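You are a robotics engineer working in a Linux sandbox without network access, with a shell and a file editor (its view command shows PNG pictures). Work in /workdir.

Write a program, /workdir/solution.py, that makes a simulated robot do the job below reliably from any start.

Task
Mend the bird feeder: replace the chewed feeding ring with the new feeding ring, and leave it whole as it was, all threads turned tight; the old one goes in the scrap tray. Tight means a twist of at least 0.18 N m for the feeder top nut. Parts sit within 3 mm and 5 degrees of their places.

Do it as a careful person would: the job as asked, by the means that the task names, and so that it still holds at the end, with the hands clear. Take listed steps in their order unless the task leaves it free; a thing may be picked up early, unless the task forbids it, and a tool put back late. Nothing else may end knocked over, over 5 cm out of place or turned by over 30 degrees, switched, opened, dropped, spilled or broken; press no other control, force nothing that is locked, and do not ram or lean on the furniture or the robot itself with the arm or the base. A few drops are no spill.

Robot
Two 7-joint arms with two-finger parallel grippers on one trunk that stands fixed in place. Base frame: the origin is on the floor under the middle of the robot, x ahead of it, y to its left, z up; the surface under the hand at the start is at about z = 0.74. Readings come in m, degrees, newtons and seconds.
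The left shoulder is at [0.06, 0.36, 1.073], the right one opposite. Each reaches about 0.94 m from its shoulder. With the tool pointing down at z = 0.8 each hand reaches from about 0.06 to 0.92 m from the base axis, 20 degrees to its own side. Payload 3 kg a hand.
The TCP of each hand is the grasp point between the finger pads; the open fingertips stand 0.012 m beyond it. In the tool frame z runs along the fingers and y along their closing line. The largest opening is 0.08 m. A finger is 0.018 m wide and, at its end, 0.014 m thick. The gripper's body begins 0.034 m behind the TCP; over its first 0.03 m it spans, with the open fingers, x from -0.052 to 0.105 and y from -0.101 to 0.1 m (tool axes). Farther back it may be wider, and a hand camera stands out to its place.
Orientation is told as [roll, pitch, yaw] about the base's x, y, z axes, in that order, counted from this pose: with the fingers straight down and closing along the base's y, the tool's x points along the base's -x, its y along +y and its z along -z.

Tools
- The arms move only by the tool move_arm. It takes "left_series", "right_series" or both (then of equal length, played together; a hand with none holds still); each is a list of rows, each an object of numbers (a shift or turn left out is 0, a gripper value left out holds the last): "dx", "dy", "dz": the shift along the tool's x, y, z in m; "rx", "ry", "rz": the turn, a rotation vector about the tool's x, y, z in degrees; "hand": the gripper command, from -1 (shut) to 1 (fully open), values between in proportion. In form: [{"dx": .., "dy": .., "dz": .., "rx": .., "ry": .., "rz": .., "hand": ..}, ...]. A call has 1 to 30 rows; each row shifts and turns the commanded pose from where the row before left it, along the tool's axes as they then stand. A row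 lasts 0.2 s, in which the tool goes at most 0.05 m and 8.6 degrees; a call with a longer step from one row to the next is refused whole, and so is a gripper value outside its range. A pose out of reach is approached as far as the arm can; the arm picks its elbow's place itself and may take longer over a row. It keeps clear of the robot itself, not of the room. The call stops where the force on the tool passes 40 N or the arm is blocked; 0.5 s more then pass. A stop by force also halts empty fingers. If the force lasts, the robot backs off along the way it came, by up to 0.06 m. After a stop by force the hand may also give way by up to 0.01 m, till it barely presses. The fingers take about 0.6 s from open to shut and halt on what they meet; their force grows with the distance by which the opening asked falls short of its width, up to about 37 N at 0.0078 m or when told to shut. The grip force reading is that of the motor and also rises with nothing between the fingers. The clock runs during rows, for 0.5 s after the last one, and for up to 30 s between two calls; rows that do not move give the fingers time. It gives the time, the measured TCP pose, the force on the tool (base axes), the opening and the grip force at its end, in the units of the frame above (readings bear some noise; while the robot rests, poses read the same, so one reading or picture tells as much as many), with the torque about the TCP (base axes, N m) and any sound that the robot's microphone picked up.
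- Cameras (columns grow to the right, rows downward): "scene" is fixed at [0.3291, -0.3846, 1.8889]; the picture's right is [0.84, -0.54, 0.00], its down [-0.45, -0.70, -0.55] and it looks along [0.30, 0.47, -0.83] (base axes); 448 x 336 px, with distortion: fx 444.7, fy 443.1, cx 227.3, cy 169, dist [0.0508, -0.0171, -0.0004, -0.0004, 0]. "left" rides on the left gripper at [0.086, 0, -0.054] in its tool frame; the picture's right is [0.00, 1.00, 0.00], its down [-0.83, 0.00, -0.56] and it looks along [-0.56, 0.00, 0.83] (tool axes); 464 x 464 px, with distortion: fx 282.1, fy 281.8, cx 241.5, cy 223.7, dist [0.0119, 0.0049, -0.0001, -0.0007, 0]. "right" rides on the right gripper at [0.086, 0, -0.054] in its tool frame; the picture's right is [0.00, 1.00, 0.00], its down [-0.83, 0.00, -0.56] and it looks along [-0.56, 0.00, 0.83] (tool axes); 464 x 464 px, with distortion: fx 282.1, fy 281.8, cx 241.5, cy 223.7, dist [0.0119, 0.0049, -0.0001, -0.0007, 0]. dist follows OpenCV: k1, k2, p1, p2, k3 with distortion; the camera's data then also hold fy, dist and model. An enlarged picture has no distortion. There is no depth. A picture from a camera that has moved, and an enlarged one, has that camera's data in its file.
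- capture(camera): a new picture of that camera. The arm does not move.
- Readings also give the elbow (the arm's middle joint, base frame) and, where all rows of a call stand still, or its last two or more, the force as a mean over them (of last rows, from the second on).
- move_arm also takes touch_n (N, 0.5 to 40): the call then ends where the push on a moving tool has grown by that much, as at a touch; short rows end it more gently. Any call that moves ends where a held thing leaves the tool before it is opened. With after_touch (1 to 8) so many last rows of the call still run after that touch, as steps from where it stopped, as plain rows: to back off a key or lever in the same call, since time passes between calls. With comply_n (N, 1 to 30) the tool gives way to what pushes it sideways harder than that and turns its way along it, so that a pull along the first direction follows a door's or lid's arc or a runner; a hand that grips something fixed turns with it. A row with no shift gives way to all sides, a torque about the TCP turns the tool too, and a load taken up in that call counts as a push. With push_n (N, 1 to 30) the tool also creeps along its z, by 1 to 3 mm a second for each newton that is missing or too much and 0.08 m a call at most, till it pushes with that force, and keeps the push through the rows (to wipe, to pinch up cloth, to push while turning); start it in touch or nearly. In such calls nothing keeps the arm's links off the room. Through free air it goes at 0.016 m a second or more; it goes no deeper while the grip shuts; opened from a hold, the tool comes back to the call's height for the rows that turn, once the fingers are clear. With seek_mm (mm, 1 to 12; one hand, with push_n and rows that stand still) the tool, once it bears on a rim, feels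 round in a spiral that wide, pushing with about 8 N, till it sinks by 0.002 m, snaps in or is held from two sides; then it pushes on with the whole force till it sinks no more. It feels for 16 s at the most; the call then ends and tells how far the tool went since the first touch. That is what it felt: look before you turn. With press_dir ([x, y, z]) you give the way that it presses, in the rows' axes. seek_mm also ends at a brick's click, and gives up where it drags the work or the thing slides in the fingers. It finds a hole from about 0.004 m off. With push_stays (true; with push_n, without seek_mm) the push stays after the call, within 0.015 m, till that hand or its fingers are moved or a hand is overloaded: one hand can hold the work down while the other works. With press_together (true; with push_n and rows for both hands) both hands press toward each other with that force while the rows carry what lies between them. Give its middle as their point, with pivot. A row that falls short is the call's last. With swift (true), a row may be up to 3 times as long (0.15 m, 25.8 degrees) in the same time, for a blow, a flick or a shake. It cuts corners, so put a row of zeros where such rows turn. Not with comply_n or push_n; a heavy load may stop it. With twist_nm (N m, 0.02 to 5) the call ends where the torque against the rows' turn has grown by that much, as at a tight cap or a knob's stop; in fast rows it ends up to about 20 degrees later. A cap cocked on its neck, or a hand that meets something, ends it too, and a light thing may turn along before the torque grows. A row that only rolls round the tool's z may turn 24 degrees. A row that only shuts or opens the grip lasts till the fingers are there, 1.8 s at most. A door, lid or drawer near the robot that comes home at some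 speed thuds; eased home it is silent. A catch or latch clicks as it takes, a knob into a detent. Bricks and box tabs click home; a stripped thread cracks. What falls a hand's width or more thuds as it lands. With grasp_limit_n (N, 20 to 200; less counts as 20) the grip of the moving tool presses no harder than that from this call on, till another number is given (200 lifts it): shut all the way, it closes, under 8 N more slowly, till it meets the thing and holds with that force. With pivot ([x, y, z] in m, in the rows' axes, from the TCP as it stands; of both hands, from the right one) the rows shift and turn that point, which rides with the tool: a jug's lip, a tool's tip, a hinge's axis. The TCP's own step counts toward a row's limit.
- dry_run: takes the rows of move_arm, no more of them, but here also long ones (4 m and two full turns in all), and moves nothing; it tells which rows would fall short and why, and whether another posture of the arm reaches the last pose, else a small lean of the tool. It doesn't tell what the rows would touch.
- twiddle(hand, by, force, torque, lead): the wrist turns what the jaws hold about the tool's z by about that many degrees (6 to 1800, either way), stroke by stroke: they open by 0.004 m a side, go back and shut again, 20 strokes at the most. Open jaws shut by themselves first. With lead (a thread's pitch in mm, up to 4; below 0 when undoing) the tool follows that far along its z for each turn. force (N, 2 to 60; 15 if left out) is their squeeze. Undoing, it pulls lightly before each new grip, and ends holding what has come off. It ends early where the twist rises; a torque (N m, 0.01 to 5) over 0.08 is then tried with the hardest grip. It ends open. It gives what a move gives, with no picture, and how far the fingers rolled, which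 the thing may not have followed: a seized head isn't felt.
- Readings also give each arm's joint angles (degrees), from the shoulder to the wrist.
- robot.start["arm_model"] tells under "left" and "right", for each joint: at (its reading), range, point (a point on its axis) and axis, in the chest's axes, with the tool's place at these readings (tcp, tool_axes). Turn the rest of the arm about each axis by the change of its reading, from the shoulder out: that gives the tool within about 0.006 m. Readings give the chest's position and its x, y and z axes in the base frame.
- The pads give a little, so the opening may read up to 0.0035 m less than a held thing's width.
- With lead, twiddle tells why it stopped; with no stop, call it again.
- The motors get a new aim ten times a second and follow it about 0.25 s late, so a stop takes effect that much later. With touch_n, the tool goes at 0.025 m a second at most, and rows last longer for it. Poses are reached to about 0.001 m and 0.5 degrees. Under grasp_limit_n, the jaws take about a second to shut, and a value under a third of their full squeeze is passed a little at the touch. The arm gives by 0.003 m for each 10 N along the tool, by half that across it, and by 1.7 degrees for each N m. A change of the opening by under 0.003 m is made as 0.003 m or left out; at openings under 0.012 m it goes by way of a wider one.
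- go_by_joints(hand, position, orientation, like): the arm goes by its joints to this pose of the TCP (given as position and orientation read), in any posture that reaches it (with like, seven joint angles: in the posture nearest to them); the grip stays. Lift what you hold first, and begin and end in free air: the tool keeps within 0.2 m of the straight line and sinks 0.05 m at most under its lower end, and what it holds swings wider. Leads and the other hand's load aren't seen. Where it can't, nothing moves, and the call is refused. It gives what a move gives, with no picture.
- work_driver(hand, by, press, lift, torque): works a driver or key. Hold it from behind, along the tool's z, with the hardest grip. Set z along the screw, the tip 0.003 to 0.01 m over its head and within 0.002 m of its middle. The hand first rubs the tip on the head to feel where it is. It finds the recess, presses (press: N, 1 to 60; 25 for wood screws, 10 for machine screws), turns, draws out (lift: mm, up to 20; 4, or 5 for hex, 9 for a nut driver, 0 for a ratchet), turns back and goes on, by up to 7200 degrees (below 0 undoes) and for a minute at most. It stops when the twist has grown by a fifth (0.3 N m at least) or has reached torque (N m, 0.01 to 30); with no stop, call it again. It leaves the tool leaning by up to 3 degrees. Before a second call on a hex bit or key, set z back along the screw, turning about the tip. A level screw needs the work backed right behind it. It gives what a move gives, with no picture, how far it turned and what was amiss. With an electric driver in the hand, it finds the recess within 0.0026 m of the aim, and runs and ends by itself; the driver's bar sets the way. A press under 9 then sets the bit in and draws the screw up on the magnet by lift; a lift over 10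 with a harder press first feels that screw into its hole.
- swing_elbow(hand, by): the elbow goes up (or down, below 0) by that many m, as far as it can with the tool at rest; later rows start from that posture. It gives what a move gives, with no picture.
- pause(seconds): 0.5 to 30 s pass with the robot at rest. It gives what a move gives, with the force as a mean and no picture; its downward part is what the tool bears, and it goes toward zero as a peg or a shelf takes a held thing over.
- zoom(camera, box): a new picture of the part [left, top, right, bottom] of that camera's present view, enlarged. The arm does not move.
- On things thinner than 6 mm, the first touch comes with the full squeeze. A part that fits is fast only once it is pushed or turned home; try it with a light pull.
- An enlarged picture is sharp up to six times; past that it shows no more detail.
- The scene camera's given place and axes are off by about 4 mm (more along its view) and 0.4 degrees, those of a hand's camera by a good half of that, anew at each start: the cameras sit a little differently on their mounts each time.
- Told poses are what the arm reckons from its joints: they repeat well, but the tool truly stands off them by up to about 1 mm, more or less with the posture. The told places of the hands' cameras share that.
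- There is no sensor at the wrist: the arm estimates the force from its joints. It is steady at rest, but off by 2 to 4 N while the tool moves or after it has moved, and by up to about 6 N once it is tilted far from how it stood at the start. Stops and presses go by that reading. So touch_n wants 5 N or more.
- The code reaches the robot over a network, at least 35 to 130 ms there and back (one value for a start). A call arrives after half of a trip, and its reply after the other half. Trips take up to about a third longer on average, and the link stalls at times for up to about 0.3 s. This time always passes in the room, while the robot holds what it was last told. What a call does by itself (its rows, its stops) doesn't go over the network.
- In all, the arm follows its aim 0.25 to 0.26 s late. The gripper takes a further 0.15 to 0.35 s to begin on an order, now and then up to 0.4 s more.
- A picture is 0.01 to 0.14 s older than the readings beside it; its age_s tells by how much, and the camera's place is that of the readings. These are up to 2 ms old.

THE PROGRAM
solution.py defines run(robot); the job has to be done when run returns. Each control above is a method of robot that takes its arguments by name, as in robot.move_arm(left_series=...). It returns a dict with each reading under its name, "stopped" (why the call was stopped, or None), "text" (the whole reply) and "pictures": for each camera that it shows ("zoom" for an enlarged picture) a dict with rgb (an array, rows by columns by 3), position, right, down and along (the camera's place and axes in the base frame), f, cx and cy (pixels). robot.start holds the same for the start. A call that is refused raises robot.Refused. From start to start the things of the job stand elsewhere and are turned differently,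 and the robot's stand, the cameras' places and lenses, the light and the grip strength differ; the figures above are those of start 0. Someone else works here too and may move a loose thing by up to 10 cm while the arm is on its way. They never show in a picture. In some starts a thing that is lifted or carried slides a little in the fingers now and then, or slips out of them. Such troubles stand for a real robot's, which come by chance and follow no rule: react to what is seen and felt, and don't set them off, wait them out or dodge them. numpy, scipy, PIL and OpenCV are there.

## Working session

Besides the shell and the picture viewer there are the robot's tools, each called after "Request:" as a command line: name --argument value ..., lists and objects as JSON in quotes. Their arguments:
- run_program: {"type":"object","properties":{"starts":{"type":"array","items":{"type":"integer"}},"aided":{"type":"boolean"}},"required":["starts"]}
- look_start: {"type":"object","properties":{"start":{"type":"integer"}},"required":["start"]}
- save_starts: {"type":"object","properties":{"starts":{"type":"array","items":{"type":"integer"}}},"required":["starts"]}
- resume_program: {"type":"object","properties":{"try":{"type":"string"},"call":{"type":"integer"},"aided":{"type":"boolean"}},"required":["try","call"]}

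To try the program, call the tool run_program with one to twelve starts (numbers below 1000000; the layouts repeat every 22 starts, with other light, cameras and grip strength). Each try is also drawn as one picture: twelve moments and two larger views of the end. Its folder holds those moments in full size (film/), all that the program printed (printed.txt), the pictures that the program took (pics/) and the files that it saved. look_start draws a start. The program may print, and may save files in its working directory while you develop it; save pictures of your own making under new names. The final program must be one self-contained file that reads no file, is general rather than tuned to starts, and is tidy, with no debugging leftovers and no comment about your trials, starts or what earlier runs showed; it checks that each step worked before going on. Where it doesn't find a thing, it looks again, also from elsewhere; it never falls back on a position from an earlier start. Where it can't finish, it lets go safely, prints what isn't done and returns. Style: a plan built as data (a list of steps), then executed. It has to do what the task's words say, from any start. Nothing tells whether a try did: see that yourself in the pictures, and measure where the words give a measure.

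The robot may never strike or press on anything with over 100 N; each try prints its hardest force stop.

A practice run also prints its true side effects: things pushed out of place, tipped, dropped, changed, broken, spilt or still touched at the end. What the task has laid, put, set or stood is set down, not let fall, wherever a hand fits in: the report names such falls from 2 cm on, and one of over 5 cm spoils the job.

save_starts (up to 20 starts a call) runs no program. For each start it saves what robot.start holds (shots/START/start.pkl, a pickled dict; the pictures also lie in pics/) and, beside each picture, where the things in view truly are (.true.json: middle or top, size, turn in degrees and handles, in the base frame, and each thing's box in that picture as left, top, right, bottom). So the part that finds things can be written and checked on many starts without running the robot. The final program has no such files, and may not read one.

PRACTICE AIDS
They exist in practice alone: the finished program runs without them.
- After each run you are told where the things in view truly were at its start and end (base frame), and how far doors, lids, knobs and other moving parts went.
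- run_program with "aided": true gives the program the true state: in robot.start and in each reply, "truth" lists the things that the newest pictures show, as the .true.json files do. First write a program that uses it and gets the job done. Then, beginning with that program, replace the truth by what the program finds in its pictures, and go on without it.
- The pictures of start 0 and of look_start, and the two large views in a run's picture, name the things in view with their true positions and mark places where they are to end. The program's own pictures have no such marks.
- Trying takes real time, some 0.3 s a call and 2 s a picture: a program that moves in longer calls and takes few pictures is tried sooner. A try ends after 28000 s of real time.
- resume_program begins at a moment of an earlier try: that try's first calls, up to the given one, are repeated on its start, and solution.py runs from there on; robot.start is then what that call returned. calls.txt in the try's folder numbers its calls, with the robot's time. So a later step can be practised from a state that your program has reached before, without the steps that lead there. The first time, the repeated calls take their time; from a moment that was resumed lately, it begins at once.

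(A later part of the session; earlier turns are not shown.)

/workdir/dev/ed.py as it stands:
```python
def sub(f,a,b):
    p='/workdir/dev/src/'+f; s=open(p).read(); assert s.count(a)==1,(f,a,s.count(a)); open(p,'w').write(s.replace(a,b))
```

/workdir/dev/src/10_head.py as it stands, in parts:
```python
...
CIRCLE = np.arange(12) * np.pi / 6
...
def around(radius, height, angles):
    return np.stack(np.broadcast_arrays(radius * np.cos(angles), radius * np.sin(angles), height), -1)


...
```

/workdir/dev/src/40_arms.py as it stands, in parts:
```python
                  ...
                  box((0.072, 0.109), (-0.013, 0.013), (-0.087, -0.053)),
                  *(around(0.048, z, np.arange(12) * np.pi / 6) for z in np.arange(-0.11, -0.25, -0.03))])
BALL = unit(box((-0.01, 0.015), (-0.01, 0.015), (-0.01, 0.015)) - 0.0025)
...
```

```bash
cd /workdir/dev; cat src/60_job.py; cat build.sh dbg.py
```

```text
# ---------------------------------------------------------------- the work

PITCH, THREAD = 0.00125, 0.007   # the nut's rise in a turn, and from its seat to where it comes free
TWIST = 0.35                     # N m; well over the 0.18 asked for, as the wrist's reading is rough
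PRESS = 15                       # N; holds the feeder down on the table against that twist
# Where to try next, from the spot that was measured, when a part does not go in.
SEEK = [np.zeros(3)] * 2 + list(around(0.0012, 0.0, np.arange(5) * 0.8 * np.pi))


class Job(Bench):
    """The steps of the job. Each one starts from whatever state the bench is in, so it can be tried again."""

    # -- taking and putting down

    def come_to(self, name, grips, hands):
        """Bring an open hand round a part. Gives the approach taken."""
        for _ in range(5):
            mounted = name in self.stack
            way = self.approach(hands, grips, self.at[name], self.stack if mounted else [name], room=0.003)
            if not way:
                raise Trouble(f'no hand can get at the {name}')
            hand, standoff = way.hand, way.grip.standoff(way.stance)
            self.clear_for(hand)
            if hand.opening < 0.078:
                hand.open()
            if mounted and not self.check_feeder(hand, standoff):
                continue
            self.travel(hand, way.grip.standoff(way.grip.stance(self.at[name], way.stance.yaw)))
            moved = self.close_up(hand, name)
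            if moved is None:
                self.search(hand, 'dish' if mounted else name)
            elif moved < 0.012:
                stance = way.grip.stance(self.at[name], way.stance.yaw)
                near = stance.toward(hand.aim, 0.5)
                hand.go(near, step=0.015)
                if not hand.go(hand.corrected(stance), step=0.005, touch_n=9):
                    return way._replace(stance=stance)
                if np.linalg.norm(hand.pose.p - stance.pose.p) < 0.003:
                    return way._replace(stance=stance)
                hand.go(standoff, step=0.015)
        raise Trouble(f'the hand did not get to the {name}')

    def check_feeder(self, hand, stance):
        """Look at the feeder from over a stance. False if it had been moved."""
        self.travel(hand, stance.shifted(UP * max(0, self.level + 0.23 - stance.pose.p[2])))
        moved = self.close_up(hand, 'dish', 0.015)
        if moved is None:
            self.search(hand, 'dish')
        return moved is not None and moved < 0.015

    def take(self, name, grips=None, hands=None):
        """Pick a part up, off the rod if it is on it. Gives the hand."""
        for hand in self.hands:
            if hand.part == name:
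                return hand
        way = self.come_to(name, grips or [GRIPS[name]], hands or self.hands[:1])
        way.hand.shut(name, way.grip)
        if not self.lift(way.hand):
            raise Trouble(f'the {name} does not come away')
        return way.hand

    def lift(self, hand):
        """Raise the part just gripped until it is free. False, with the part back down, if it holds on."""
        name, start = hand.part, hand.aim
        mounted = name in self.stack
        axis = self.at['dish'].axis if mounted else UP
        if hand.go(start.shifted(axis * 0.012), step=0.003, touch_n=6 if name == 'nut' and mounted else 12):
            hand.go(hand.corrected(start), step=0.003)
            return False
        if mounted:
            self.stack.remove(name)
            hand.go(start.shifted(axis * (SEAT['tip'] + 0.018 - SEAT[name])), step=0.012)
        self.inspect(hand)
        return True

    def lower(self, hand, goal, force=6):
        """Lower the part toward a pose until it touches. Gives how far over that pose it stands."""
        stance = hand.grip.stance(goal, hand.aim.yaw, hand.held)
        if (hand.pose.p - stance.pose.p) @ goal.axis > 0.012:
            touched = hand.go(hand.corrected(stance.shifted(goal.axis * 0.008)), step=0.005, touch_n=force + 2)
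        else:
            touched = False
        if not touched:
            hand.go(hand.aim.shifted(goal.axis * ((stance.pose.p - hand.pose.p) @ goal.axis - 0.009)),
                    step=0.002, touch_n=force)
        over = goal.into(hand.pose.carry(hand.held).p)[2]
        NOTE('lowered', self, hand, goal, over)
        return over if abs(over) < 0.0015 else goal.into(self.inspect(hand).p)[2]

    def let_go(self, hand):
        """Open the fingers, draw back, and see where the part has stayed."""
        name, grip = hand.part, hand.grip
        self.note(name, hand.pose.carry(hand.held))
        hand.open(grip.width + 0.014)
        hand.go(grip.standoff(hand.aim), step=0.015)
        hand.open()
        if self.close_up(hand, name) is None:
            self.search(hand, name)
        return self.at[name]

    def set_down(self, hand, pose, without=(), also=None):
        """Carry the part to a pose on the table or in the tray and release it. False if something is in the way."""
        way = self.approach([hand], [hand.grip], pose, [hand.part, *without], hand.held, 0.002, also)
        if not way:
            return False
        self.travel(hand, way.stance.shifted(UP * 0.03))
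        self.inspect(hand)
        if abs(self.lower(hand, pose)) > 0.006:
            hand.go(hand.aim.shifted(UP * 0.04), step=0.015)
            return False
        self.let_go(hand)
        return True

    def park(self, name, grips=None, near=None, taker=None):
        """Stand a part on a free spot of the table."""
        hand, tried = self.take(name, grips), []
        near = self.at['dish'].p - [0.08, 0, 0] if near is None else near
        for _ in range(3):
            spot = self.parking(hand, name, hand.grip, near, taker, tried)
            NOTE('spot', self, name, spot)
            if self.set_down(hand, spot):
                return
            tried.append(spot.p)
        raise Trouble(f'the {name} could not be set down')

    # -- the rings

    def ready_new_ring(self):
        """Move the new ring to where it can be held from the side, unless it stands so already."""
        name, hand = 'new ring', self.hands[0]
        if hand.part == name or not self.approach([hand], [GRIPS[name]], self.at[name], [name], room=0.01):
            self.park(name, RING_FROM_ABOVE, self.at['dish'].p + [0, 0.15 * hand.side, 0], (hand, [GRIPS[name]]))

    def tray_hand(self):
        return min(self.hands, key=lambda h: np.linalg.norm(self.at['tray'].p - h.arm.points[0]))

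    def take_old_ring_off(self):
        """Stand the old ring where the hand nearest to the tray can take it from above."""
        self.park('old ring', near=(self.at['dish'].p + self.at['tray'].p) / 2,
                  taker=(self.tray_hand(), RING_FROM_ABOVE[:1]))

    def in_tray(self):
        place = self.at['tray'].into(self.at['old ring'].p)
        return bool(np.all(np.abs(place[:2]) < Tray.half[:2] - 0.02) and place[2] < Tray.floor + 0.006)

    def across_tray(self, yaw):
        """Whether fingers at that yaw would open along the tray's long side."""
        return abs(tool_axes(yaw)[:, 1] @ self.at['tray'].R[:, 0]) > 0.8

    def scrap_old_ring(self):
        hand = self.tray_hand()
        if not hand.mount_error:
            self.calibrate(hand, 'old ring')
        self.take('old ring', RING_FROM_ABOVE, [hand])
        for stance in self.viewpoints(hand, self.at['tray'].p, 0.2)[:1]:
            self.travel(hand, stance)
        if self.close_up(hand, 'tray', 0.015) is None:
            self.search(hand, 'tray')
        floor = upright(*self.at['tray'].p[:2], self.level + Tray.floor)
        if not self.set_down(hand, floor, ['tray'], self.across_tray) or not self.in_tray():
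            raise Trouble('the old ring is not in the tray')
        self.rest(hand)

    # -- building up

    def rod_view(self, hand, yaw):
        """The stance from which the camera sees the rod's tip past, or through, the part."""
        stance = hand.grip.stance(self.seat('tip').shifted(UP * 0.025), yaw, hand.held)
        return stance.shifted(-stance.pose.R[:, 0] * (0.08 if hand.grip.tilt < 45 else 0))

    def yaw_to_mount(self, hand):
        way = self.approach([hand], [hand.grip], self.seat(hand.part), [*self.stack, hand.part], hand.held, 0.002,
                            lambda yaw: self.can_stand(hand, self.rod_view(hand, yaw)))
        if not way:
            raise Trouble(f'the hand has no room to put the {hand.part} on')
        return way.stance.yaw

    def aim_at_rod(self, hand, yaw):
        """Hold the part over the feeder and measure the rod's tip. Gives the pose that the part is to take."""
        name = hand.part
        for _ in range(4):
            tip = self.seat('tip')
            self.travel(hand, self.rod_view(hand, yaw))
            self.inspect(hand)
            view = hand.look(tip.out(around(0.035 if hand.grip.tilt < 45 else 0.025, 0.0, CIRCLE)))
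            others = self.things(['rod'])
            rough = locate(view, [(SHAPES['tip'], 0.0)], [tip], others, 0.012, (0.002, 0.0005, 0.01, 1))
            NOTE('seen', self, 'tip', rough)
            if rough:
                self.note('dish', self.at['dish'].shifted((rough.p - tip.p) * [1, 1, 0]))
                goal = self.seat(name)
                if name == 'tube':
                    ring = locate(view, self.group('new ring'), [self.seat('new ring')], self.things(['new ring']),
                                  0.002, (0.001, 0.0005, 0.01, 1))
                    NOTE('seen', self, 'new ring', ring)
                    if ring:
                        goal = goal.shifted((ring.p - self.seat('new ring').p) * [1, 1, 0])
                return goal
            self.search(hand, 'dish')
        raise Trouble('the rod does not show')

    def thread_on(self, hand, height=0.0):
        """Put the part over the rod and down to that height over its seat."""
        name, yaw = hand.part, self.yaw_to_mount(hand)
        for attempt, offset in enumerate(SEEK):
            if attempt % 3 != 2 and (attempt < 2 or self.over_rod(hand)):
                goal = self.aim_at_rod(hand, yaw)
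            aim = goal.shifted(offset + goal.axis * height)
            catch = {'tube': 0.008, 'new ring': 0.008}.get(name, SEAT['tip'] + 0.002 - SEAT[name] - height)
            ready = hand.grip.stance(aim.shifted(aim.axis * (catch + 0.005)), yaw, hand.held)
            if self.over_rod(hand):
                hand.go(ready.shifted(aim.axis * ((hand.pose.p - ready.pose.p) @ aim.axis)), step=0.02)
                if hand.go(hand.corrected(ready.shifted(aim.axis * 0.006)), step=0.005, touch_n=9):
                    hand.go(hand.aim.shifted(UP * 0.01), step=0.005)
            hand.settle(ready, 0.0004)
            over = self.lower(hand, aim, 7)
            if over > 0.0028 and abs(over - catch) < 0.004:
                hand.feel_in(-aim.axis)
                over = aim.into(self.inspect(hand).p)[2]
                NOTE('felt', over)
                if 0.0028 < over < catch - 0.004:
                    over = self.lower(hand, aim, 7)
            if over < 0.0028:
                return
            hand.go(hand.aim.shifted(aim.axis * max(0.006, catch + 0.005 - over)), step=0.005)
            if attempt % 3 == 0:
                hand.go(hand.grip.stance(self.seat('tip').shifted(UP * 0.025), yaw, hand.held), step=0.012)
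        raise Trouble(f'the {name} does not go onto the rod')

    def over_rod(self, hand):
        return self.seat('tip').into(hand.pose.carry(hand.held).p)[2] > 0.004

    def check_seated(self, name):
        place = self.seat(name).into(self.at[name].p)
        askew = np.degrees(np.arccos(min(1, self.at[name].axis @ self.at['dish'].axis)))
        NOTE('seated', self, name, place, askew)
        if np.linalg.norm(place[:2]) > 0.003 or abs(place[2]) > 0.003 or askew > 3:
            raise Trouble(f'the {name} does not sit in its place')

    def mount(self, name):
        """Put a part in its place on the feeder."""
        hand = self.take(name)
        self.thread_on(hand)
        self.stack.append(name)
        self.let_go(hand)
        self.check_seated(name)

    # -- the nut

    def stroke_range(self, hand):
        """The longest run of yaws through which the hand can turn the nut."""
        points, best, run = hand_points(0.04), [], []
        for yaw in range(-240, 150, 10):
            stance = GRIPS['nut'].stance(self.seat('nut'), yaw)
            reach = hand.arm.reach(stance)
            free = reach and reach[0] > 8 and self.clearance(stance.pose.out(points), [*self.stack, 'nut']) > 0.005
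            run = run + [yaw] if free else []
            best = max(best, run, key=len)
        if len(best) < 8:
            raise Trouble('the hand has no room to turn the nut')
        return best[0], best[-1]

    def nut_gap(self, hand):
        """Measure, with the fingers open round it, how far the nut stands over the roof."""
        nut = self.at['nut']
        view = hand.look(nut.out(np.vstack([around(0.034, z, np.arange(8) * np.pi / 4) for z in (-0.02, 0.02)])))
        for name, lifts in (('roof', [0]), ('nut', np.arange(-0.003, 0.0031, 0.001))):
            guesses = [self.at[name].shifted(UP * lift) for lift in lifts]
            pose = locate(view, self.group(name), guesses, self.things([name]), 0.005, (0.002, 0.002, 0.5, 1))
            NOTE('seen', self, name, pose)
            if not pose:
                raise Trouble('the nut is not between the fingers')
            if name == 'roof':
                self.note('dish', self.at['dish'].shifted((pose.p - self.at['roof'].p) * [1, 1, 0]))
            self.at[name] = Pose(pose.p, self.at['dish'].R)
        gap = self.at['roof'].into(self.at['nut'].p)[2] - (SEAT['nut'] - SEAT['roof'])
        NOTE('gap', self, gap)
        return gap

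    def new_grip(self, hand, yaw, measure):
        """Let go of the nut, turn back to a yaw and grip it again. Gives its gap if that is to be measured."""
        hand.open(0.042)
        hand.roll_to(yaw)
        gap = self.nut_gap(hand) if measure else None
        hand.settle(GRIPS['nut'].stance(self.at['nut'], yaw), 0.0007)
        hand.shut('nut', GRIPS['nut'])
        return gap

    def turn_nut(self, hand, yaw, **options):
        start = hand.aim.yaw
        stopped = hand.roll_to(yaw, (yaw - start) / 360 * PITCH, **options)
        self.at['nut'] = self.at['nut'].shifted(self.at['dish'].axis * (hand.stance.yaw - start) / 360 * PITCH)
        return stopped

    def unscrew(self):
        hand = self.hands[0]
        if 'nut' not in self.stack:
            return
        self.come_to('nut', [GRIPS['nut']], [hand])
        low, high = self.stroke_range(hand)
        for stroke in range(int(2 * THREAD / PITCH * 360 / (high - low))):
            gap = self.new_grip(hand, low, stroke % 3 == 0)
            if gap is not None and gap < 0.0012:
                self.turn_nut(hand, low + 40, turn=8, push_n=PRESS)
                self.turn_nut(hand, high, push_n=4)
            else:
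                self.turn_nut(hand, high)
            if self.seat('nut').into(self.at['nut'].p)[2] > THREAD + 0.0003 and self.lift(hand):
                return
        raise Trouble('the nut does not come off')

    def screw_on(self):
        hand = self.hands[0]
        low, high = self.stroke_range(hand)
        if 'nut' in self.stack:
            self.come_to('nut', [GRIPS['nut']], [hand])
        else:
            self.take('nut')
            self.thread_on(hand, THREAD)
            self.stack.append('nut')
            self.at['nut'] = hand.pose.carry(hand.held)
            self.turn_nut(hand, low, turn=12, push_n=5)
        idle = []
        for stroke in range(int(2 * THREAD / PITCH * 360 / (high - low))):
            guess = self.seat('nut').into(self.at['nut'].p)[2]
            gap = self.new_grip(hand, high, stroke % 2 == 0 or guess < 0.003)
            free_run = ((guess if gap is None else gap) - 0.0011) / PITCH * 360
            if free_run > 20:
                self.turn_nut(hand, max(low, high - free_run), push_n=6)
                idle.append(hand.torque[2])
            if self.tighten(hand, low, np.median(idle) if idle else 0.15):
                hand.open(0.042)
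                gap = self.nut_gap(hand)
                hand.go(hand.aim.shifted(UP * 0.07), step=0.015)
                if gap > 0.0012:
                    raise Trouble('the nut binds before it is down')
                return
        raise Trouble('the nut does not get tight')

    def tighten(self, hand, low, idle):
        """Turn on slowly, pressing the feeder down so that it stays put. True once the nut is tight.

        idle is the twist that the wrist reads while the nut runs free.
        """
        twists = []
        while hand.aim.yaw > low + 10:
            if twists:
                stopped = self.turn_nut(hand, hand.aim.yaw - 4, turn=3, push_n=PRESS)
            else:
                stopped = self.turn_nut(hand, max(low, hand.aim.yaw - 100), turn=5, push_n=PRESS, twist_nm=0.25)
            twists.append(0.25 if stopped else hand.torque[2] - idle)
            NOTE('twists', np.round(twists, 2), round(idle, 2))
            if min(twists[-2:]) > TWIST and len(twists) > 1 or len(twists) > 10 and np.median(twists) > 0.75 * TWIST:
                self.turn_nut(hand, hand.aim.yaw - 4, turn=3, push_n=PRESS)
                return True
            if max(twists[-3:]) < 0.22:
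                twists = []
        return False

    # -- the end

    def check_whole(self):
        """See that the feeder stands whole, and draw the hands back."""
        hand = self.hands[0]
        if not self.check_feeder(hand, plain(*(self.at['dish'].p + [-0.08, 0, 0.25]))):
            raise Trouble('the feeder is not where it was')
        for name in ('roof', 'nut'):
            self.check_seated(name)
        for hand in self.hands:
            self.rest(hand)

    def recover(self, trouble):
        """Get back to a state from which the step can start over."""
        for hand in self.hands:
            if isinstance(trouble, Dropped) and hand.part:
                name = hand.part
                self.at[name] = hand.pose.carry(hand.held)
                hand.open()
                hand.go(hand.aim.shifted(UP * 0.05))
                self.search(hand, name)
            elif hand.part in self.stack or (not hand.part and hand.opening < 0.078):
                hand.open()
                hand.go(hand.aim.shifted(UP * 0.06), step=0.015)

    def give_up(self):
        """Put down whatever is held, and draw the hands back."""
        for hand in self.hands:
            try:
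                if hand.part and hand.part not in self.stack:
                    self.park(hand.part)
                hand.open()
                self.rest(hand)
            except (Trouble, self.robot.Refused) as trouble:
                print(f'The {hand.name} hand could not be drawn back: {trouble}.')


PLAN = [
    ('find the things', Job.survey),
    ('check the camera on the feeder', Job.measure_feeder),
    ('unscrew the nut', Job.unscrew),
    ('put the nut aside', Job.park, 'nut'),
    ('take the roof off', Job.park, 'roof'),
    ('take the collar off', Job.park, 'collar'),
    ('get the new ring ready', Job.ready_new_ring),
    ('take the tube off', Job.park, 'tube'),
    ('take the chewed ring off', Job.take_old_ring_off),
    ('put the chewed ring in the scrap tray', Job.scrap_old_ring),
    ('put the new ring on', Job.mount, 'new ring'),
    ('put the tube on', Job.mount, 'tube'),
    ('put the collar on', Job.mount, 'collar'),
    ('put the roof on', Job.mount, 'roof'),
    ('screw the nut on tight', Job.screw_on),
    ('check the feeder', Job.check_whole),
]
TRIES = 4


def perform(job, step, arguments):
    """Do a step, starting it over after trouble. Gives the last trouble, or None if it worked."""
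    trouble = None
    for _ in range(TRIES):
        try:
            if trouble:
                job.recover(trouble)
            step(job, *arguments)
            return None
        except (Trouble, job.robot.Refused) as error:
            trouble = error
            print(f'Trouble: {trouble}.')
    return trouble


def run(robot):
    job = Job(robot)
    for index, (title, step, *arguments) in enumerate(PLAN):
        NOTE('step', job, title)
        if perform(job, step, arguments):
            job.give_up()
            print('Not done: ' + '; '.join(title for title, *_ in PLAN[index:]) + '.')
            return
    print('The feeder is mended and the chewed ring is in the scrap tray.')
#!/bin/bash
# build.sh dev [extra.py] | final
cd /workdir/dev
if [ "$1" = final ]; then cat src/*.py | grep -v "^ *NOTE(" > ../solution.py; else shift; cat src/*.py dbg.py "$@" > ../solution.py; fi
python -m py_compile ../solution.py


# ======== dev only
import time, pickle, traceback
np.set_printoptions(precision=4, suppress=True, linewidth=220)
TRUE = {'dish':'bird feeder dish','old ring':'chewed feeding ring','new ring':'new feeding ring','tube':'seed tube','collar':'tube collar','roof':'feeder roof','nut':'feeder top nut','tray':'scrap tray'}
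MID = {'dish':.0806,'old ring':.018,'new ring':.018,'tube':.04,'collar':.009,'roof':.022,'nut':.012,'tray':.015}
class Spy:
    def __init__(s, robot): s.r=robot; s.start=robot.start; s.Refused=robot.Refused; s.truth={}; s.n=0; s.t=0; s.fresh=set()
    def __getattr__(s, k):
        def f(**kw):
            r=getattr(s.r,k)(**kw); s.n+=1; s.t=r.get('clock',s.t)
            if r.get('pictures'): s.fresh={t['name'] for t in r.get('truth') or []}
            for t in r.get('truth') or []: s.truth[t['name']]=t
            return r
        return f
SPY=None; LAST=[]; SHEET=[]
_print=print; LOG=open('log.txt','w',buffering=1)
def say(*a): _print('[%d %.0fs]'%(SPY.n,SPY.t),*a,file=LOG)
def print(*a): say(*a); _print('[%d]'%SPY.n,*a)
def err(name,pose):
    n='dish' if name=='tip' else name; t=SPY.truth.get(TRUE[n])
    if not t or not pose: return ''
    c=pose.out(UP*(MID[n]-(SEAT['tip'] if name=='tip' else 0)))
    return 'err %s tilt %s yaw %s%s'%(np.round((c-t['centre'])*1000,1),t.get('tilt'),t['yaw'],'' if TRUE[n] in SPY.fresh else ' (stale)')
def keep(name,pose):
    sc=' '.join('%.2f/%.2f'%l[4:] for l in LAST)
    if LAST:
        view,group,p,others,e,c=next((l for l in LAST if l[2] is pose),LAST[0])
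        im=np.ascontiguousarray(view.rgb.astype(np.uint8))
        for u in view.pixels(view.outline(placed(group,p),others)[0]): cv2.circle(im,tuple(np.clip(np.round(u),-999,999).astype(int).tolist()),1,(0,255,255) if pose else (255,0,255),-1)
        cv2.putText(im,'%d %s %.2f/%.2f'%(SPY.n,name,e,c),(4,22),0,0.75,(255,255,0),2); SHEET.append(cv2.resize(im,(310,310),interpolation=cv2.INTER_AREA))
    LAST.clear(); return sc
def flush():
    for k in range(0,len(SHEET),30):
        ims=SHEET[k:k+30]; ims=ims+[ims[0]*0]*(-len(ims)%6)
        cv2.imwrite('fits%d.jpg'%(k//30),np.vstack([np.hstack(ims[i:i+6]) for i in range(0,len(ims),6)])[...,::-1])
def snapshot(job):
    return dict(n=SPY.n,at={k:(v.p.tolist(),v.R.tolist()) for k,v in job.at.items()},stack=list(job.stack),level=job.level,table=job.table and dict(job.table.__dict__),
        hands=[dict(name=h.name,part=h.part,grip=h.grip and tuple(h.grip),held=h.held and tuple(h.held),me=h.mount_error and tuple(h.mount_error),yaw=h.aim.yaw,aim=tuple(h.aim.pose)) for h in job.hands],
        start=START,more={k:v for k,v in job.__dict__.items() if isinstance(v,(float,int,str,bool))})
SNAPS={}
def NOTE(kind,*a):
    if kind=='locate': LAST.append(a)
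    elif kind=='move':
        h,r,o=a
        if VERBOSE or r['stopped'] or o or np.linalg.norm(h.aim.pose.p-h.pose.p)>0.003:
            say('  mv',h.name[0],h.pose.p,'yaw %.0f'%h.stance.yaw,'d',np.round((h.pose.p-h.aim.pose.p)*1000,1),'F',h.force,'T',h.torque,'w',h.opening,o or '',(r['stopped'] or '').replace('the commanded pose is now the measured one','').replace('the force on the tool changed by as much as was asked','TOUCH').replace('the torque grew by the amount asked','TWIST')[:260])
    elif kind=='found': j,n=a[:2]; keep(n,None); say('found',n,j.at[n].p,'lean %.1f'%j.at[n].lean,a[2:],err(n,j.at[n]))
    elif kind=='seen': j,n,p=a; say(' seen',n,p and p.p,p and 'lean %.1f'%p.lean,keep(n,p),err(n,p))
    elif kind=='held':
        j,h,p=a; d=p and h.pose.carry(h.grip.held)
        say(' held',h.part,p and ('off %s tilt %.1f'%(np.round(d.into(p.p)*1000,1),np.degrees(np.arccos(min(1,d.axis@p.axis))))),keep(h.part,p),err(h.part,p))
    elif kind=='calibrated': j,e,ag,n=a; LAST.clear(); say('calib',n,e.p*1000,np.degrees(Rotation.from_matrix(e.R).as_rotvec()),np.round(ag,2),j.at[n].p,'lean %.1f'%j.at[n].lean,err(n,j.at[n]))
    elif kind=='map':
        j=a[0]; t=j.table; im=np.zeros((*t.CELLS,3),np.uint8); im[t.to_edge>0]=(90,160,200); im[t.to_unknown==0]=(0,0,255)
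        for s,p in j.things(): cv2.circle(im,tuple(int(v[0]) for v in t.cell(p.p[None])[::-1]),int(s.radius/t.CELL),(255,255,255))
        cv2.imwrite('map.png',im[::-1,::-1])
    elif kind=='lowered': j,h,g,o=a; say(' lowered',h.part,np.round(g.into(h.pose.carry(h.held).p)*1000,1))
    elif kind=='seated': say(' seated',a[1],np.round(a[2]*1000,1),'%.1f'%a[3])
    elif kind=='gap': say(' gap %.2f'%(a[1]*1000))
    elif kind=='spot': say(' spot',a[1],a[2].p)
    elif kind=='step':
        say('STEP',a[1],'cpu %.0f'%time.process_time()); SNAPS[a[1]]=snapshot(a[0]); pickle.dump(SNAPS,open('snaps.pkl','wb'))
    else: say(kind,*a)
_run=run
def run(robot):
    global SPY,START
    SPY=Spy(robot)
    START=S['start'] if 'S' in globals() else {**{k:v for k,v in robot.start.items() if k!='truth'},'pictures':{k:{**p,'rgb':np.broadcast_to(np.uint8(0),p['rgb'].shape)} for k,p in robot.start['pictures'].items()}}
    try: _run(SPY)
    except Exception: print(traceback.format_exc())
    flush()
VERBOSE=False
```

```bash
cd /workdir/dev; python - <<'E'
from ed import sub
sub('src/40_arms.py','around(0.048, z, np.arange(12) * np.pi / 6)','around(0.048, z, CIRCLE)')
sub('src/60_job.py','around(0.034, z, np.arange(8) * np.pi / 4)','around(0.034, z, CIRCLE)')
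E
./build.sh dev; nproc
```

```text
2
Traceback (most recent call last):
  File "<stdin>", line 2, in <module>
  File "/workdir/dev/ed.py", line 2, in sub
    p='/workdir/dev/src/'+f; s=open(p).read(); assert s.count(a)==1,(f,a,s.count(a)); open(p,'w').write(s.replace(a,b))
                               ~~~~^^^
FileNotFoundError: [Errno 2] No such file or directory: '/workdir/dev/src/src/40_arms.py'
```

Request:
run_program --starts '[10,12,13,15,16,17,18,19,20,21]' --aided true

```text
start 10: the program ran to its end; ended at 708 s after 357 calls; force stops 0; side effects: none; picture: runs/022_start10/film.png
truly, at the start (base frame, m): bird feeder dish middle [0.663, 0.045, 0.821], turned -137.0 degrees; new feeding ring middle [0.721, 0.284, 0.758], turned -94.0 degrees; seed tube middle [0.663, 0.045, 0.816], turned -137.0 degrees; feeder roof middle [0.663, 0.045, 0.868], turned -137.0 degrees; feeder top nut middle [0.663, 0.045, 0.902], turned -137.0 degrees; chewed feeding ring middle [0.663, 0.045, 0.766], turned -137.0 degrees; feeder scrap top [0.7, -0.28, 0.744], turned -90.0 degrees; scrap tray middle [0.7, -0.28, 0.755], turned -90.0 degrees
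truly, at the end (base frame, m): bird feeder dish middle [0.665, 0.042, 0.821], turned -136.0 degrees; new feeding ring middle [0.738, 0.289, 0.768], turned -77.0 degrees; seed tube middle [0.581, -0.149, 0.78], turned -156.0 degrees; tube collar middle [0.52, -0.049, 0.749], turned -135.0 degrees; feeder roof middle [0.54, 0.211, 0.762], turned -135.0 degrees; feeder top nut middle [0.502, 0.051, 0.752], turned -72.0 degrees; chewed feeding ring middle [0.698, -0.279, 0.762], turned 178.0 degrees; feeder scrap top [0.7, -0.28, 0.744], turned -90.0 degrees
[204] Trouble: the new ring slipped out of the fingers.
[260] Trouble: the hand did not get to the new ring.
[305] Trouble: the hand did not get to the new ring.
[354] Trouble: the hand did not get to the new ring.
[357] Not done: put the new ring on; put the tube on; put the collar on; put the roof on; screw the nut on tight; check the feeder.

start 12: the program ran to its end; ended at 661 s after 354 calls; force stops 0; side effects: none; picture: runs/022_start12/film.png
truly, at the start (base frame, m): bird feeder dish middle [0.723, -0.044, 0.821], turned -114.0 degrees; new feeding ring middle [0.774, 0.275, 0.758], turned -87.0 degrees; seed tube middle [0.723, -0.044, 0.816], turned -114.0 degrees; feeder roof middle [0.723, -0.044, 0.868], turned -114.0 degrees; feeder top nut middle [0.723, -0.044, 0.902], turned -114.0 degrees; chewed feeding ring middle [0.723, -0.044, 0.766], turned -114.0 degrees; feeder scrap top [0.75, -0.28, 0.744], turned -90.0 degrees; scrap tray middle [0.75, -0.28, 0.755], turned -90.0 degrees
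truly, at the end (base frame, m): bird feeder dish middle [0.728, -0.048, 0.821], turned -117.0 degrees; new feeding ring middle [0.728, -0.048, 0.766], turned -90.0 degrees; seed tube middle [0.728, -0.047, 0.816], turned -118.0 degrees; feeder roof middle [0.728, -0.047, 0.868], turned 122.0 degrees; feeder top nut middle [0.728, -0.048, 0.902], turned -32.0 degrees; chewed feeding ring middle [0.749, -0.281, 0.762], turned -84.0 degrees; feeder scrap top [0.75, -0.28, 0.744], turned -90.0 degrees
[354] The feeder is mended and the chewed ring is in the scrap tray.

start 13: the program ran to its end; ended at 164 s after 89 calls; force stops 0; side effects: feeder nut is still touched; picture: runs/022_start13/film.png
truly, at the start (base frame, m): bird feeder dish middle [0.533, 0.207, 0.821], turned -175.0 degrees; new feeding ring middle [0.671, 0.237, 0.758], turned -116.0 degrees; seed tube middle [0.533, 0.207, 0.816], turned -175.0 degrees; feeder roof middle [0.533, 0.207, 0.868], turned -175.0 degrees; feeder top nut middle [0.533, 0.207, 0.902], turned -175.0 degrees; chewed feeding ring middle [0.533, 0.207, 0.766], turned -175.0 degrees; feeder scrap top [0.6, -0.23, 0.744], turned -90.0 degrees; scrap tray middle [0.6, -0.23, 0.755], turned -90.0 degrees; bird feeder leaflet middle [0.872, -0.01, 0.873], turned -96.0 degrees
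truly, at the end (base frame, m): bird feeder dish middle [0.533, 0.208, 0.821], turned -175.0 degrees; new feeding ring middle [0.671, 0.237, 0.758], turned -116.0 degrees; feeder roof middle [0.533, 0.208, 0.868], turned -175.0 degrees; feeder top nut middle [0.533, 0.209, 0.938], turned 53.0 degrees; chewed feeding ring middle [0.533, 0.208, 0.766], turned -175.0 degrees; feeder scrap top [0.6, -0.23, 0.744], turned -90.0 degrees; bird feeder leaflet middle [0.872, -0.01, 0.873], turned -96.0 degrees; scrap tray middle [0.6, -0.23, 0.755], turned -90.0 degrees
[88] Trouble: the nut could not be set down.
[88] Trouble: the nut could not be set down.
[88] Trouble: the nut could not be set down.
[88] Trouble: the nut could not be set down.
[88] The left hand could not be drawn back: the nut could not be set down.
[89] Not done: put the nut aside; take the roof off; take the collar off; get the new ring ready; take the tube off; take the chewed ring off; put the chewed ring in the scrap tray; put the new ring on; put the tube on; put the collar on; put the roof on; screw the nut on tight; check the feeder.

start 15: the program ran to its end; ended at 615 s after 343 calls; force stops 0; side effects: none; picture: runs/022_start15/film.png
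truly, at the start (base frame, m): bird feeder dish middle [0.71, 0.142, 0.821], turned -109.0 degrees; new feeding ring middle [0.784, 0.298, 0.758], turned -117.0 degrees; seed tube middle [0.71, 0.142, 0.816], turned -109.0 degrees; feeder roof middle [0.71, 0.142, 0.868], turned -109.0 degrees; feeder top nut middle [0.71, 0.142, 0.902], turned -109.0 degrees; chewed feeding ring middle [0.71, 0.142, 0.766], turned -109.0 degrees; feeder scrap top [0.75, -0.23, 0.744], turned -90.0 degrees; scrap tray middle [0.75, -0.23, 0.755], turned -90.0 degrees
truly, at the end (base frame, m): bird feeder dish middle [0.708, 0.142, 0.821], turned -108.0 degrees; new feeding ring middle [0.709, 0.141, 0.766], turned -108.0 degrees; seed tube middle [0.709, 0.141, 0.816], turned -117.0 degrees; feeder roof middle [0.709, 0.142, 0.868], turned -108.0 degrees; feeder top nut middle [0.708, 0.142, 0.902], turned -100.0 degrees; chewed feeding ring middle [0.749, -0.23, 0.762], turned -96.0 degrees; feeder scrap top [0.75, -0.23, 0.744], turned -90.0 degrees
[343] The feeder is mended and the chewed ring is in the scrap tray.

start 16: the program ran to its end; ended at 628 s after 342 calls; force stops 0; side effects: none; picture: runs/022_start16/film.png
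truly, at the start (base frame, m): bird feeder dish middle [0.739, 0.073, 0.821], turned -99.0 degrees; new feeding ring middle [0.794, 0.398, 0.758], turned -99.0 degrees; seed tube middle [0.739, 0.073, 0.816], turned -99.0 degrees; feeder roof middle [0.739, 0.073, 0.868], turned -99.0 degrees; feeder top nut middle [0.739, 0.073, 0.902], turned -99.0 degrees; chewed feeding ring middle [0.739, 0.073, 0.766], turned -99.0 degrees; feeder scrap top [0.75, -0.13, 0.744], turned -90.0 degrees; scrap tray middle [0.75, -0.13, 0.755], turned -90.0 degrees
truly, at the end (base frame, m): bird feeder dish middle [0.74, 0.073, 0.821], turned -100.0 degrees; new feeding ring middle [0.74, 0.072, 0.766], turned -99.0 degrees; seed tube middle [0.74, 0.072, 0.816], turned -99.0 degrees; feeder roof middle [0.741, 0.072, 0.868], turned -69.0 degrees; feeder top nut middle [0.74, 0.073, 0.902], turned -33.0 degrees; chewed feeding ring middle [0.749, -0.13, 0.762], turned -98.0 degrees; feeder scrap top [0.75, -0.13, 0.744], turned -90.0 degrees
[342] The feeder is mended and the chewed ring is in the scrap tray.

start 17: the program ran to its end; ended at 41 s after 24 calls; force stops 0; side effects: none; picture: runs/022_start17/film.png
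truly, at the start (base frame, m): bird feeder dish middle [0.524, 0.045, 0.821], turned -124.0 degrees; new feeding ring middle [0.653, 0.344, 0.758], turned -99.0 degrees; feeder roof middle [0.524, 0.045, 0.868], turned -124.0 degrees; feeder top nut middle [0.524, 0.045, 0.902], turned -124.0 degrees; chewed feeding ring middle [0.524, 0.045, 0.766], turned -124.0 degrees; feeder scrap top [0.65, -0.23, 0.744], turned -90.0 degrees; scrap tray middle [0.65, -0.23, 0.755], turned -90.0 degrees; bird feeder leaflet middle [0.891, 0.173, 0.873], turned -82.0 degrees
truly, at the end (base frame, m): bird feeder dish middle [0.524, 0.045, 0.821], turned -124.0 degrees; new feeding ring middle [0.653, 0.344, 0.758], turned -99.0 degrees; feeder roof middle [0.524, 0.045, 0.868], turned -124.0 degrees; feeder top nut middle [0.524, 0.045, 0.902], turned -124.0 degrees; chewed feeding ring middle [0.524, 0.045, 0.766], turned -124.0 degrees; feeder scrap top [0.65, -0.23, 0.744], turned -90.0 degrees
[22] Trouble: the left hand cannot get round the roof.
[22] Trouble: the left hand cannot get round the roof.
[22] Trouble: the left hand cannot get round the roof.
[22] Trouble: the left hand cannot get round the roof.
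[24] Not done: check the camera on the feeder; unscrew the nut; put the nut aside; take the roof off; take the collar off; get the new ring ready; take the tube off; take the chewed ring off; put the chewed ring in the scrap tray; put the new ring on; put the tube on; put the collar on; put the roof on; screw the nut on tight; check the feeder.

start 18: the program ran to its end; ended at 383 s after 218 calls; force stops 0; side effects: none; picture: runs/022_start18/film.png
truly, at the start (base frame, m): bird feeder dish middle [0.684, 0.13, 0.821], turned -159.0 degrees; new feeding ring middle [0.85, 0.2, 0.758], turned -112.0 degrees; seed tube middle [0.684, 0.13, 0.816], turned -159.0 degrees; feeder roof middle [0.684, 0.13, 0.868], turned -159.0 degrees; feeder top nut middle [0.684, 0.13, 0.902], turned -159.0 degrees; chewed feeding ring middle [0.684, 0.13, 0.766], turned -159.0 degrees; feeder scrap top [0.75, -0.18, 0.744], turned -90.0 degrees; scrap tray middle [0.75, -0.18, 0.755], turned -90.0 degrees
truly, at the end (base frame, m): 
[180] Trouble: the old ring slipped out of the fingers.
[191] Trouble: the old ring slipped out of the fingers.
[216] Trouble: no hand can get at the new ring.
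[216] Trouble: no hand can get at the new ring.
[216] Trouble: no hand can get at the new ring.
[216] Trouble: no hand can get at the new ring.
[218] Not done: put the new ring on; put the tube on; put the collar on; put the roof on; screw the nut on tight; check the feeder.

start 19: the program ran to its end; ended at 475 s after 281 calls; force stops 0; side effects: none; picture: runs/022_start19/film.png
truly, at the start (base frame, m): bird feeder dish middle [0.731, 0.122, 0.821], turned -84.0 degrees; new feeding ring middle [0.79, 0.454, 0.758], turned -84.0 degrees; seed tube middle [0.731, 0.122, 0.816], turned -84.0 degrees; feeder roof middle [0.731, 0.122, 0.868], turned -84.0 degrees; feeder top nut middle [0.731, 0.122, 0.902], turned -84.0 degrees; chewed feeding ring middle [0.731, 0.122, 0.766], turned -84.0 degrees; feeder scrap top [0.7, -0.13, 0.744], turned -90.0 degrees; scrap tray middle [0.7, -0.13, 0.755], turned -90.0 degrees
truly, at the end (base frame, m): bird feeder dish middle [0.73, 0.122, 0.821], turned -83.0 degrees; new feeding ring middle [0.73, 0.121, 0.766], turned -83.0 degrees; seed tube middle [0.731, 0.121, 0.816], turned -84.0 degrees; tube collar middle [0.73, 0.121, 0.859], turned -146.0 degrees; feeder roof middle [0.541, 0.029, 0.762], turned -90.0 degrees; feeder top nut middle [0.581, 0.17, 0.752], turned 29.0 degrees; chewed feeding ring middle [0.702, -0.13, 0.762], turned -83.0 degrees; feeder scrap top [0.7, -0.13, 0.744], turned -90.0 degrees
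[267] Trouble: the left arm does not reach.
[268] Trouble: the left arm does not reach.
[269] Trouble: the left arm does not reach.
[270] Trouble: the left arm does not reach.
[281] Not done: put the roof on; screw the nut on tight; check the feeder.

start 20: the program ran to its end; ended at 609 s after 351 calls; force stops 0; side effects: none; picture: runs/022_start20/film.png
truly, at the start (base frame, m): bird feeder dish middle [0.665, 0.083, 0.821], turned -114.0 degrees; new feeding ring middle [0.775, 0.295, 0.758], turned -99.0 degrees; seed tube middle [0.665, 0.083, 0.816], turned -114.0 degrees; feeder roof middle [0.665, 0.083, 0.868], turned -114.0 degrees; feeder top nut middle [0.665, 0.083, 0.902], turned -114.0 degrees; chewed feeding ring middle [0.665, 0.083, 0.766], turned -114.0 degrees; feeder scrap top [0.65, -0.18, 0.744], turned -90.0 degrees; scrap tray middle [0.65, -0.18, 0.755], turned -90.0 degrees; bird feeder leaflet middle [0.945, 0.178, 0.873], turned -93.0 degrees
truly, at the end (base frame, m): bird feeder dish middle [0.666, 0.081, 0.821], turned -114.0 degrees; new feeding ring middle [0.666, 0.081, 0.766], turned -131.0 degrees; seed tube middle [0.666, 0.082, 0.816], turned -113.0 degrees; feeder roof middle [0.666, 0.082, 0.868], turned -114.0 degrees; feeder top nut middle [0.666, 0.081, 0.902], turned -41.0 degrees; chewed feeding ring middle [0.65, -0.183, 0.762], turned -113.0 degrees; feeder scrap top [0.65, -0.18, 0.744], turned -90.0 degrees
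[351] The feeder is mended and the chewed ring is in the scrap tray.

start 21: the program ran to its end; ended at 643 s after 355 calls; force stops 1, the hardest at 40 N; side effects: none; picture: runs/022_start21/film.png
truly, at the start (base frame, m): bird feeder dish middle [0.66, 0.131, 0.821], turned -68.0 degrees; new feeding ring middle [0.576, 0.362, 0.758], turned -79.0 degrees; seed tube middle [0.66, 0.131, 0.816], turned -68.0 degrees; feeder roof middle [0.66, 0.131, 0.868], turned -68.0 degrees; feeder top nut middle [0.66, 0.131, 0.902], turned -68.0 degrees; chewed feeding ring middle [0.66, 0.131, 0.766], turned -68.0 degrees; feeder scrap top [0.75, -0.08, 0.744], turned -90.0 degrees; scrap tray middle [0.75, -0.08, 0.755], turned -90.0 degrees
truly, at the end (base frame, m): bird feeder dish middle [0.662, 0.128, 0.821], turned -68.0 degrees; new feeding ring middle [0.662, 0.128, 0.766], turned -70.0 degrees; seed tube middle [0.663, 0.128, 0.816], turned -48.0 degrees; feeder roof middle [0.662, 0.128, 0.868], turned -67.0 degrees; feeder top nut middle [0.662, 0.128, 0.902], turned 7.0 degrees; chewed feeding ring middle [0.749, -0.08, 0.762], turned -84.0 degrees; feeder scrap top [0.75, -0.08, 0.744], turned -90.0 degrees
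[260] Trouble: the left arm was stopped: stopped in row 1 (left hand): the force on the tool passed its limit at 40 N (the readings are from after the stop); the commanded pose is now the measured one.
[355] The feeder is mended and the chewed ring is in the scrap tray.
```

```bash
cd /workdir/dev; python - <<'E'
from ed import sub
sub('40_arms.py','around(0.048, z, np.arange(12) * np.pi / 6)','around(0.048, z, CIRCLE)')
sub('60_job.py','around(0.034, z, np.arange(8) * np.pi / 4)','around(0.034, z, CIRCLE)')
E
cat lg.py mkres.py; python lg.py 022_start10 185 265 220
```

```text
import sys,re
t,a,b=sys.argv[1],int(sys.argv[2]),int(sys.argv[3]); w=int(sys.argv[4]) if len(sys.argv)>4 else 200
for l in open(f'/workdir/runs/{t}/log.txt'):
    m=re.match(r'\[(\d+) ',l)
    if m and a<=int(m.group(1))<=b: print(re.sub(r' +',' ',l.rstrip()).replace("; the commanded pose now lies on the row's line, as far along as the tool got",'').replace('stopped in row ','row').replace(' (left hand):','').replace(' (right hand):','')[:w])
"""mkres.py TRY 'step title' [last title] -> res.py (dev harness to resume at a step)"""
import sys,pickle,zlib,base64,re,glob
import numpy as np
t,title=sys.argv[1:3]; last=sys.argv[3] if len(sys.argv)>3 else None
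snaps=pickle.load(open(f'/workdir/runs/{t}/snaps.pkl','rb'))
title=[k for k in snaps if title in k][0]; s=snaps[title]
if 'start' not in s:
    st=pickle.load(open('/workdir/shots/%s/start.pkl'%re.search(r'start(\d+)',t).group(1),'rb')); st.pop('truth',None)
    for p in st['pictures'].values(): p['rgb']=np.zeros_like(p['rgb'])
    s['start']=st
blob=base64.b85encode(zlib.compress(pickle.dumps(s))).decode()
open('res.py','w').write(f'''
import zlib,base64
S=pickle.loads(zlib.decompress(base64.b85decode({blob!r})))
_Job=Job
def restore(robot):
    now=robot.start; robot.start=S['start']; job=_Job(robot); robot.n=S['n']
    job.at={{k:Pose(np.array(p),np.array(R)) for k,(p,R) in S['at'].items()}}; job.stack=S['stack']; job.level=S['level']
    job.table=Table.__new__(Table); job.table.__dict__.update(S['table'])
    job.__dict__.update(S.get('more',{{}}))
    job.hands=[next(h for h in job.hands if h.name==d['name']) for d in S['hands']]
    for h,d in zip(job.hands,S['hands']):
        h.part=d['part']; h.grip=d['grip'] and Grip(*d['grip']); h.held=d['held'] and Pose(*d['held']); h.mount_error=d['me'] and Pose(*d['me'])
        h.aim=Stance(h.pose,d['yaw']); h.read(now); h.aim=Stance(Pose(*d['aim']),d['yaw']) if 'aim' in d else h.stance
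    return job
_k=[i for i,p in enumerate(PLAN) if p[0]=={title!r}][0]
_l=[i for i,p in enumerate(PLAN) if {last!r} and {last!r} in p[0]]
PLAN[:]=PLAN[_k:(_l[0]+1 if _l else None)]
class _Maker:
    def __call__(s,robot): return restore(robot)
    def __getattr__(s,k): return getattr(_Job,k)
Job=_Maker()
''')
print('resume',t,'call',s['n'],title)
[185 328s] held old ring off [-0.1 -0. 0.8] tilt 0.4 0.84/0.83 0.88/0.82 err [ 0.3 -0.3 0.8] tilt 0 yaw -136.0
[187 331s] seen tray [ 0.6984 -0.2782 0.7386] lean 0.2 0.81/0.96 err [-1.6 1.9 -1.4] tilt 0 yaw -90.0
[189 334s] held old ring off [ 0.1 -0. 0.5] tilt 0.5 0.81/0.87 err [ 1. 0.1 -0.1] tilt 1 yaw 178.0
[190 336s] mv r [ 0.6979 -0.2786 0.7794] yaw -0 d [ 0.3 -1.1 0.2] F [-0.6 0.6 -0.5] T [-0.31 -0.2 0.11] w 0.0551 {'touch_n': 8}
[191 338s] mv r [ 0.6986 -0.2784 0.7708] yaw -0 d [ 1. -0.9 8.5] F [ 0.8 -0.8 0.8] T [0.08 0.01 0.41] w 0.0551 {'touch_n': 6} row7 TOUCH
[191 338s] lowered old ring [ 0.6 -0.2 -0.7]
[195 342s] seen old ring [ 0.6985 -0.2781 0.7445] lean 0.3 0.77/0.74 err [0.5 0.9 0.5] tilt 0 yaw 178.0
[196 346s] STEP put the new ring on cpu 30
[198 352s] seen new ring [0.7215 0.2827 0.7402] lean 0.3 0.84/0.65 err [ 0.5 -1.4 0.2] tilt 0 yaw -94.0
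[200 356s] mv l [0.7205 0.2858 0.7762] yaw 110 d [0. 0.3 0.1] F [ 0.7 -3.3 -2.7] T [-0.16 0.03 0.06] w 0.0799 {'touch_n': 9}
[202 359s] mv l [0.7207 0.2854 0.7882] yaw 110 d [ 0.2 -0.1 0.1] F [ 0.5 -2.6 -4.2] T [-0.36 0.04 -0.04] w 0.0551 {'touch_n': 12}
[203 359s] held new ring off [ 0.7 -0.6 0.8] tilt 0.5 0.84/0.62 err [ 0.2 -1.2 1. ] tilt 0 yaw -95.0
[204 362s] mv l [0.7204 0.2853 0.9589] yaw 110 d [ 57.2 241.3 -2.8] F [ 0.6 -3.3 -3. ] T [-0.14 -0.04 0.04] w 0.0349 row6 the held thing left the tool;
[204 362s] Trouble: the new ring slipped out of the fingers.
[211 374s] found new ring [0.7408 0.2862 0.7403] lean 0.8 (array([0.35, 1.41]),) err [ 2.8 -2.6 -9.7] tilt 89 yaw -77.0
[213 382s] seen new ring None None 0.12/0.51
[220 396s] found new ring [0.7478 0.2912 0.7406] lean 0.0 (array([0.39, 1.36]),) err [ 9.8 2.2 -9.4] tilt 89 yaw -77.0
[222 403s] seen new ring None None 0.10/0.60 0.05/0.42
[231 420s] found new ring [0.7296 0.2847 0.7405] lean 0.0 (array([0.4 , 1.35]),) err [-8.4 -4.3 -9.5] tilt 89 yaw -77.0
[233 427s] seen new ring None None 0.18/0.45
[242 445s] found new ring [0.7249 0.2837 0.7409] lean 0.0 (array([0.38, 1.34]),) err [-13.1 -5.3 -9.1] tilt 89 yaw -77.0
[244 452s] seen new ring None None 0.10/0.53
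[251 466s] found new ring [0.7478 0.2913 0.7407] lean 0.0 (array([0.39, 1.34]),) err [ 9.8 2.3 -9.3] tilt 89 yaw -77.0
[253 473s] seen new ring None None 0.13/0.65 0.07/0.55
[260 487s] found new ring [0.747 0.2899 0.7401] lean 0.0 (array([0.38, 1.35]),) err [ 9. 0.9 -9.9] tilt 89 yaw -77.0
[260 487s] Trouble: the hand did not get to the new ring.
[262 494s] seen new ring None None 0.08/0.65 0.06/0.55
```

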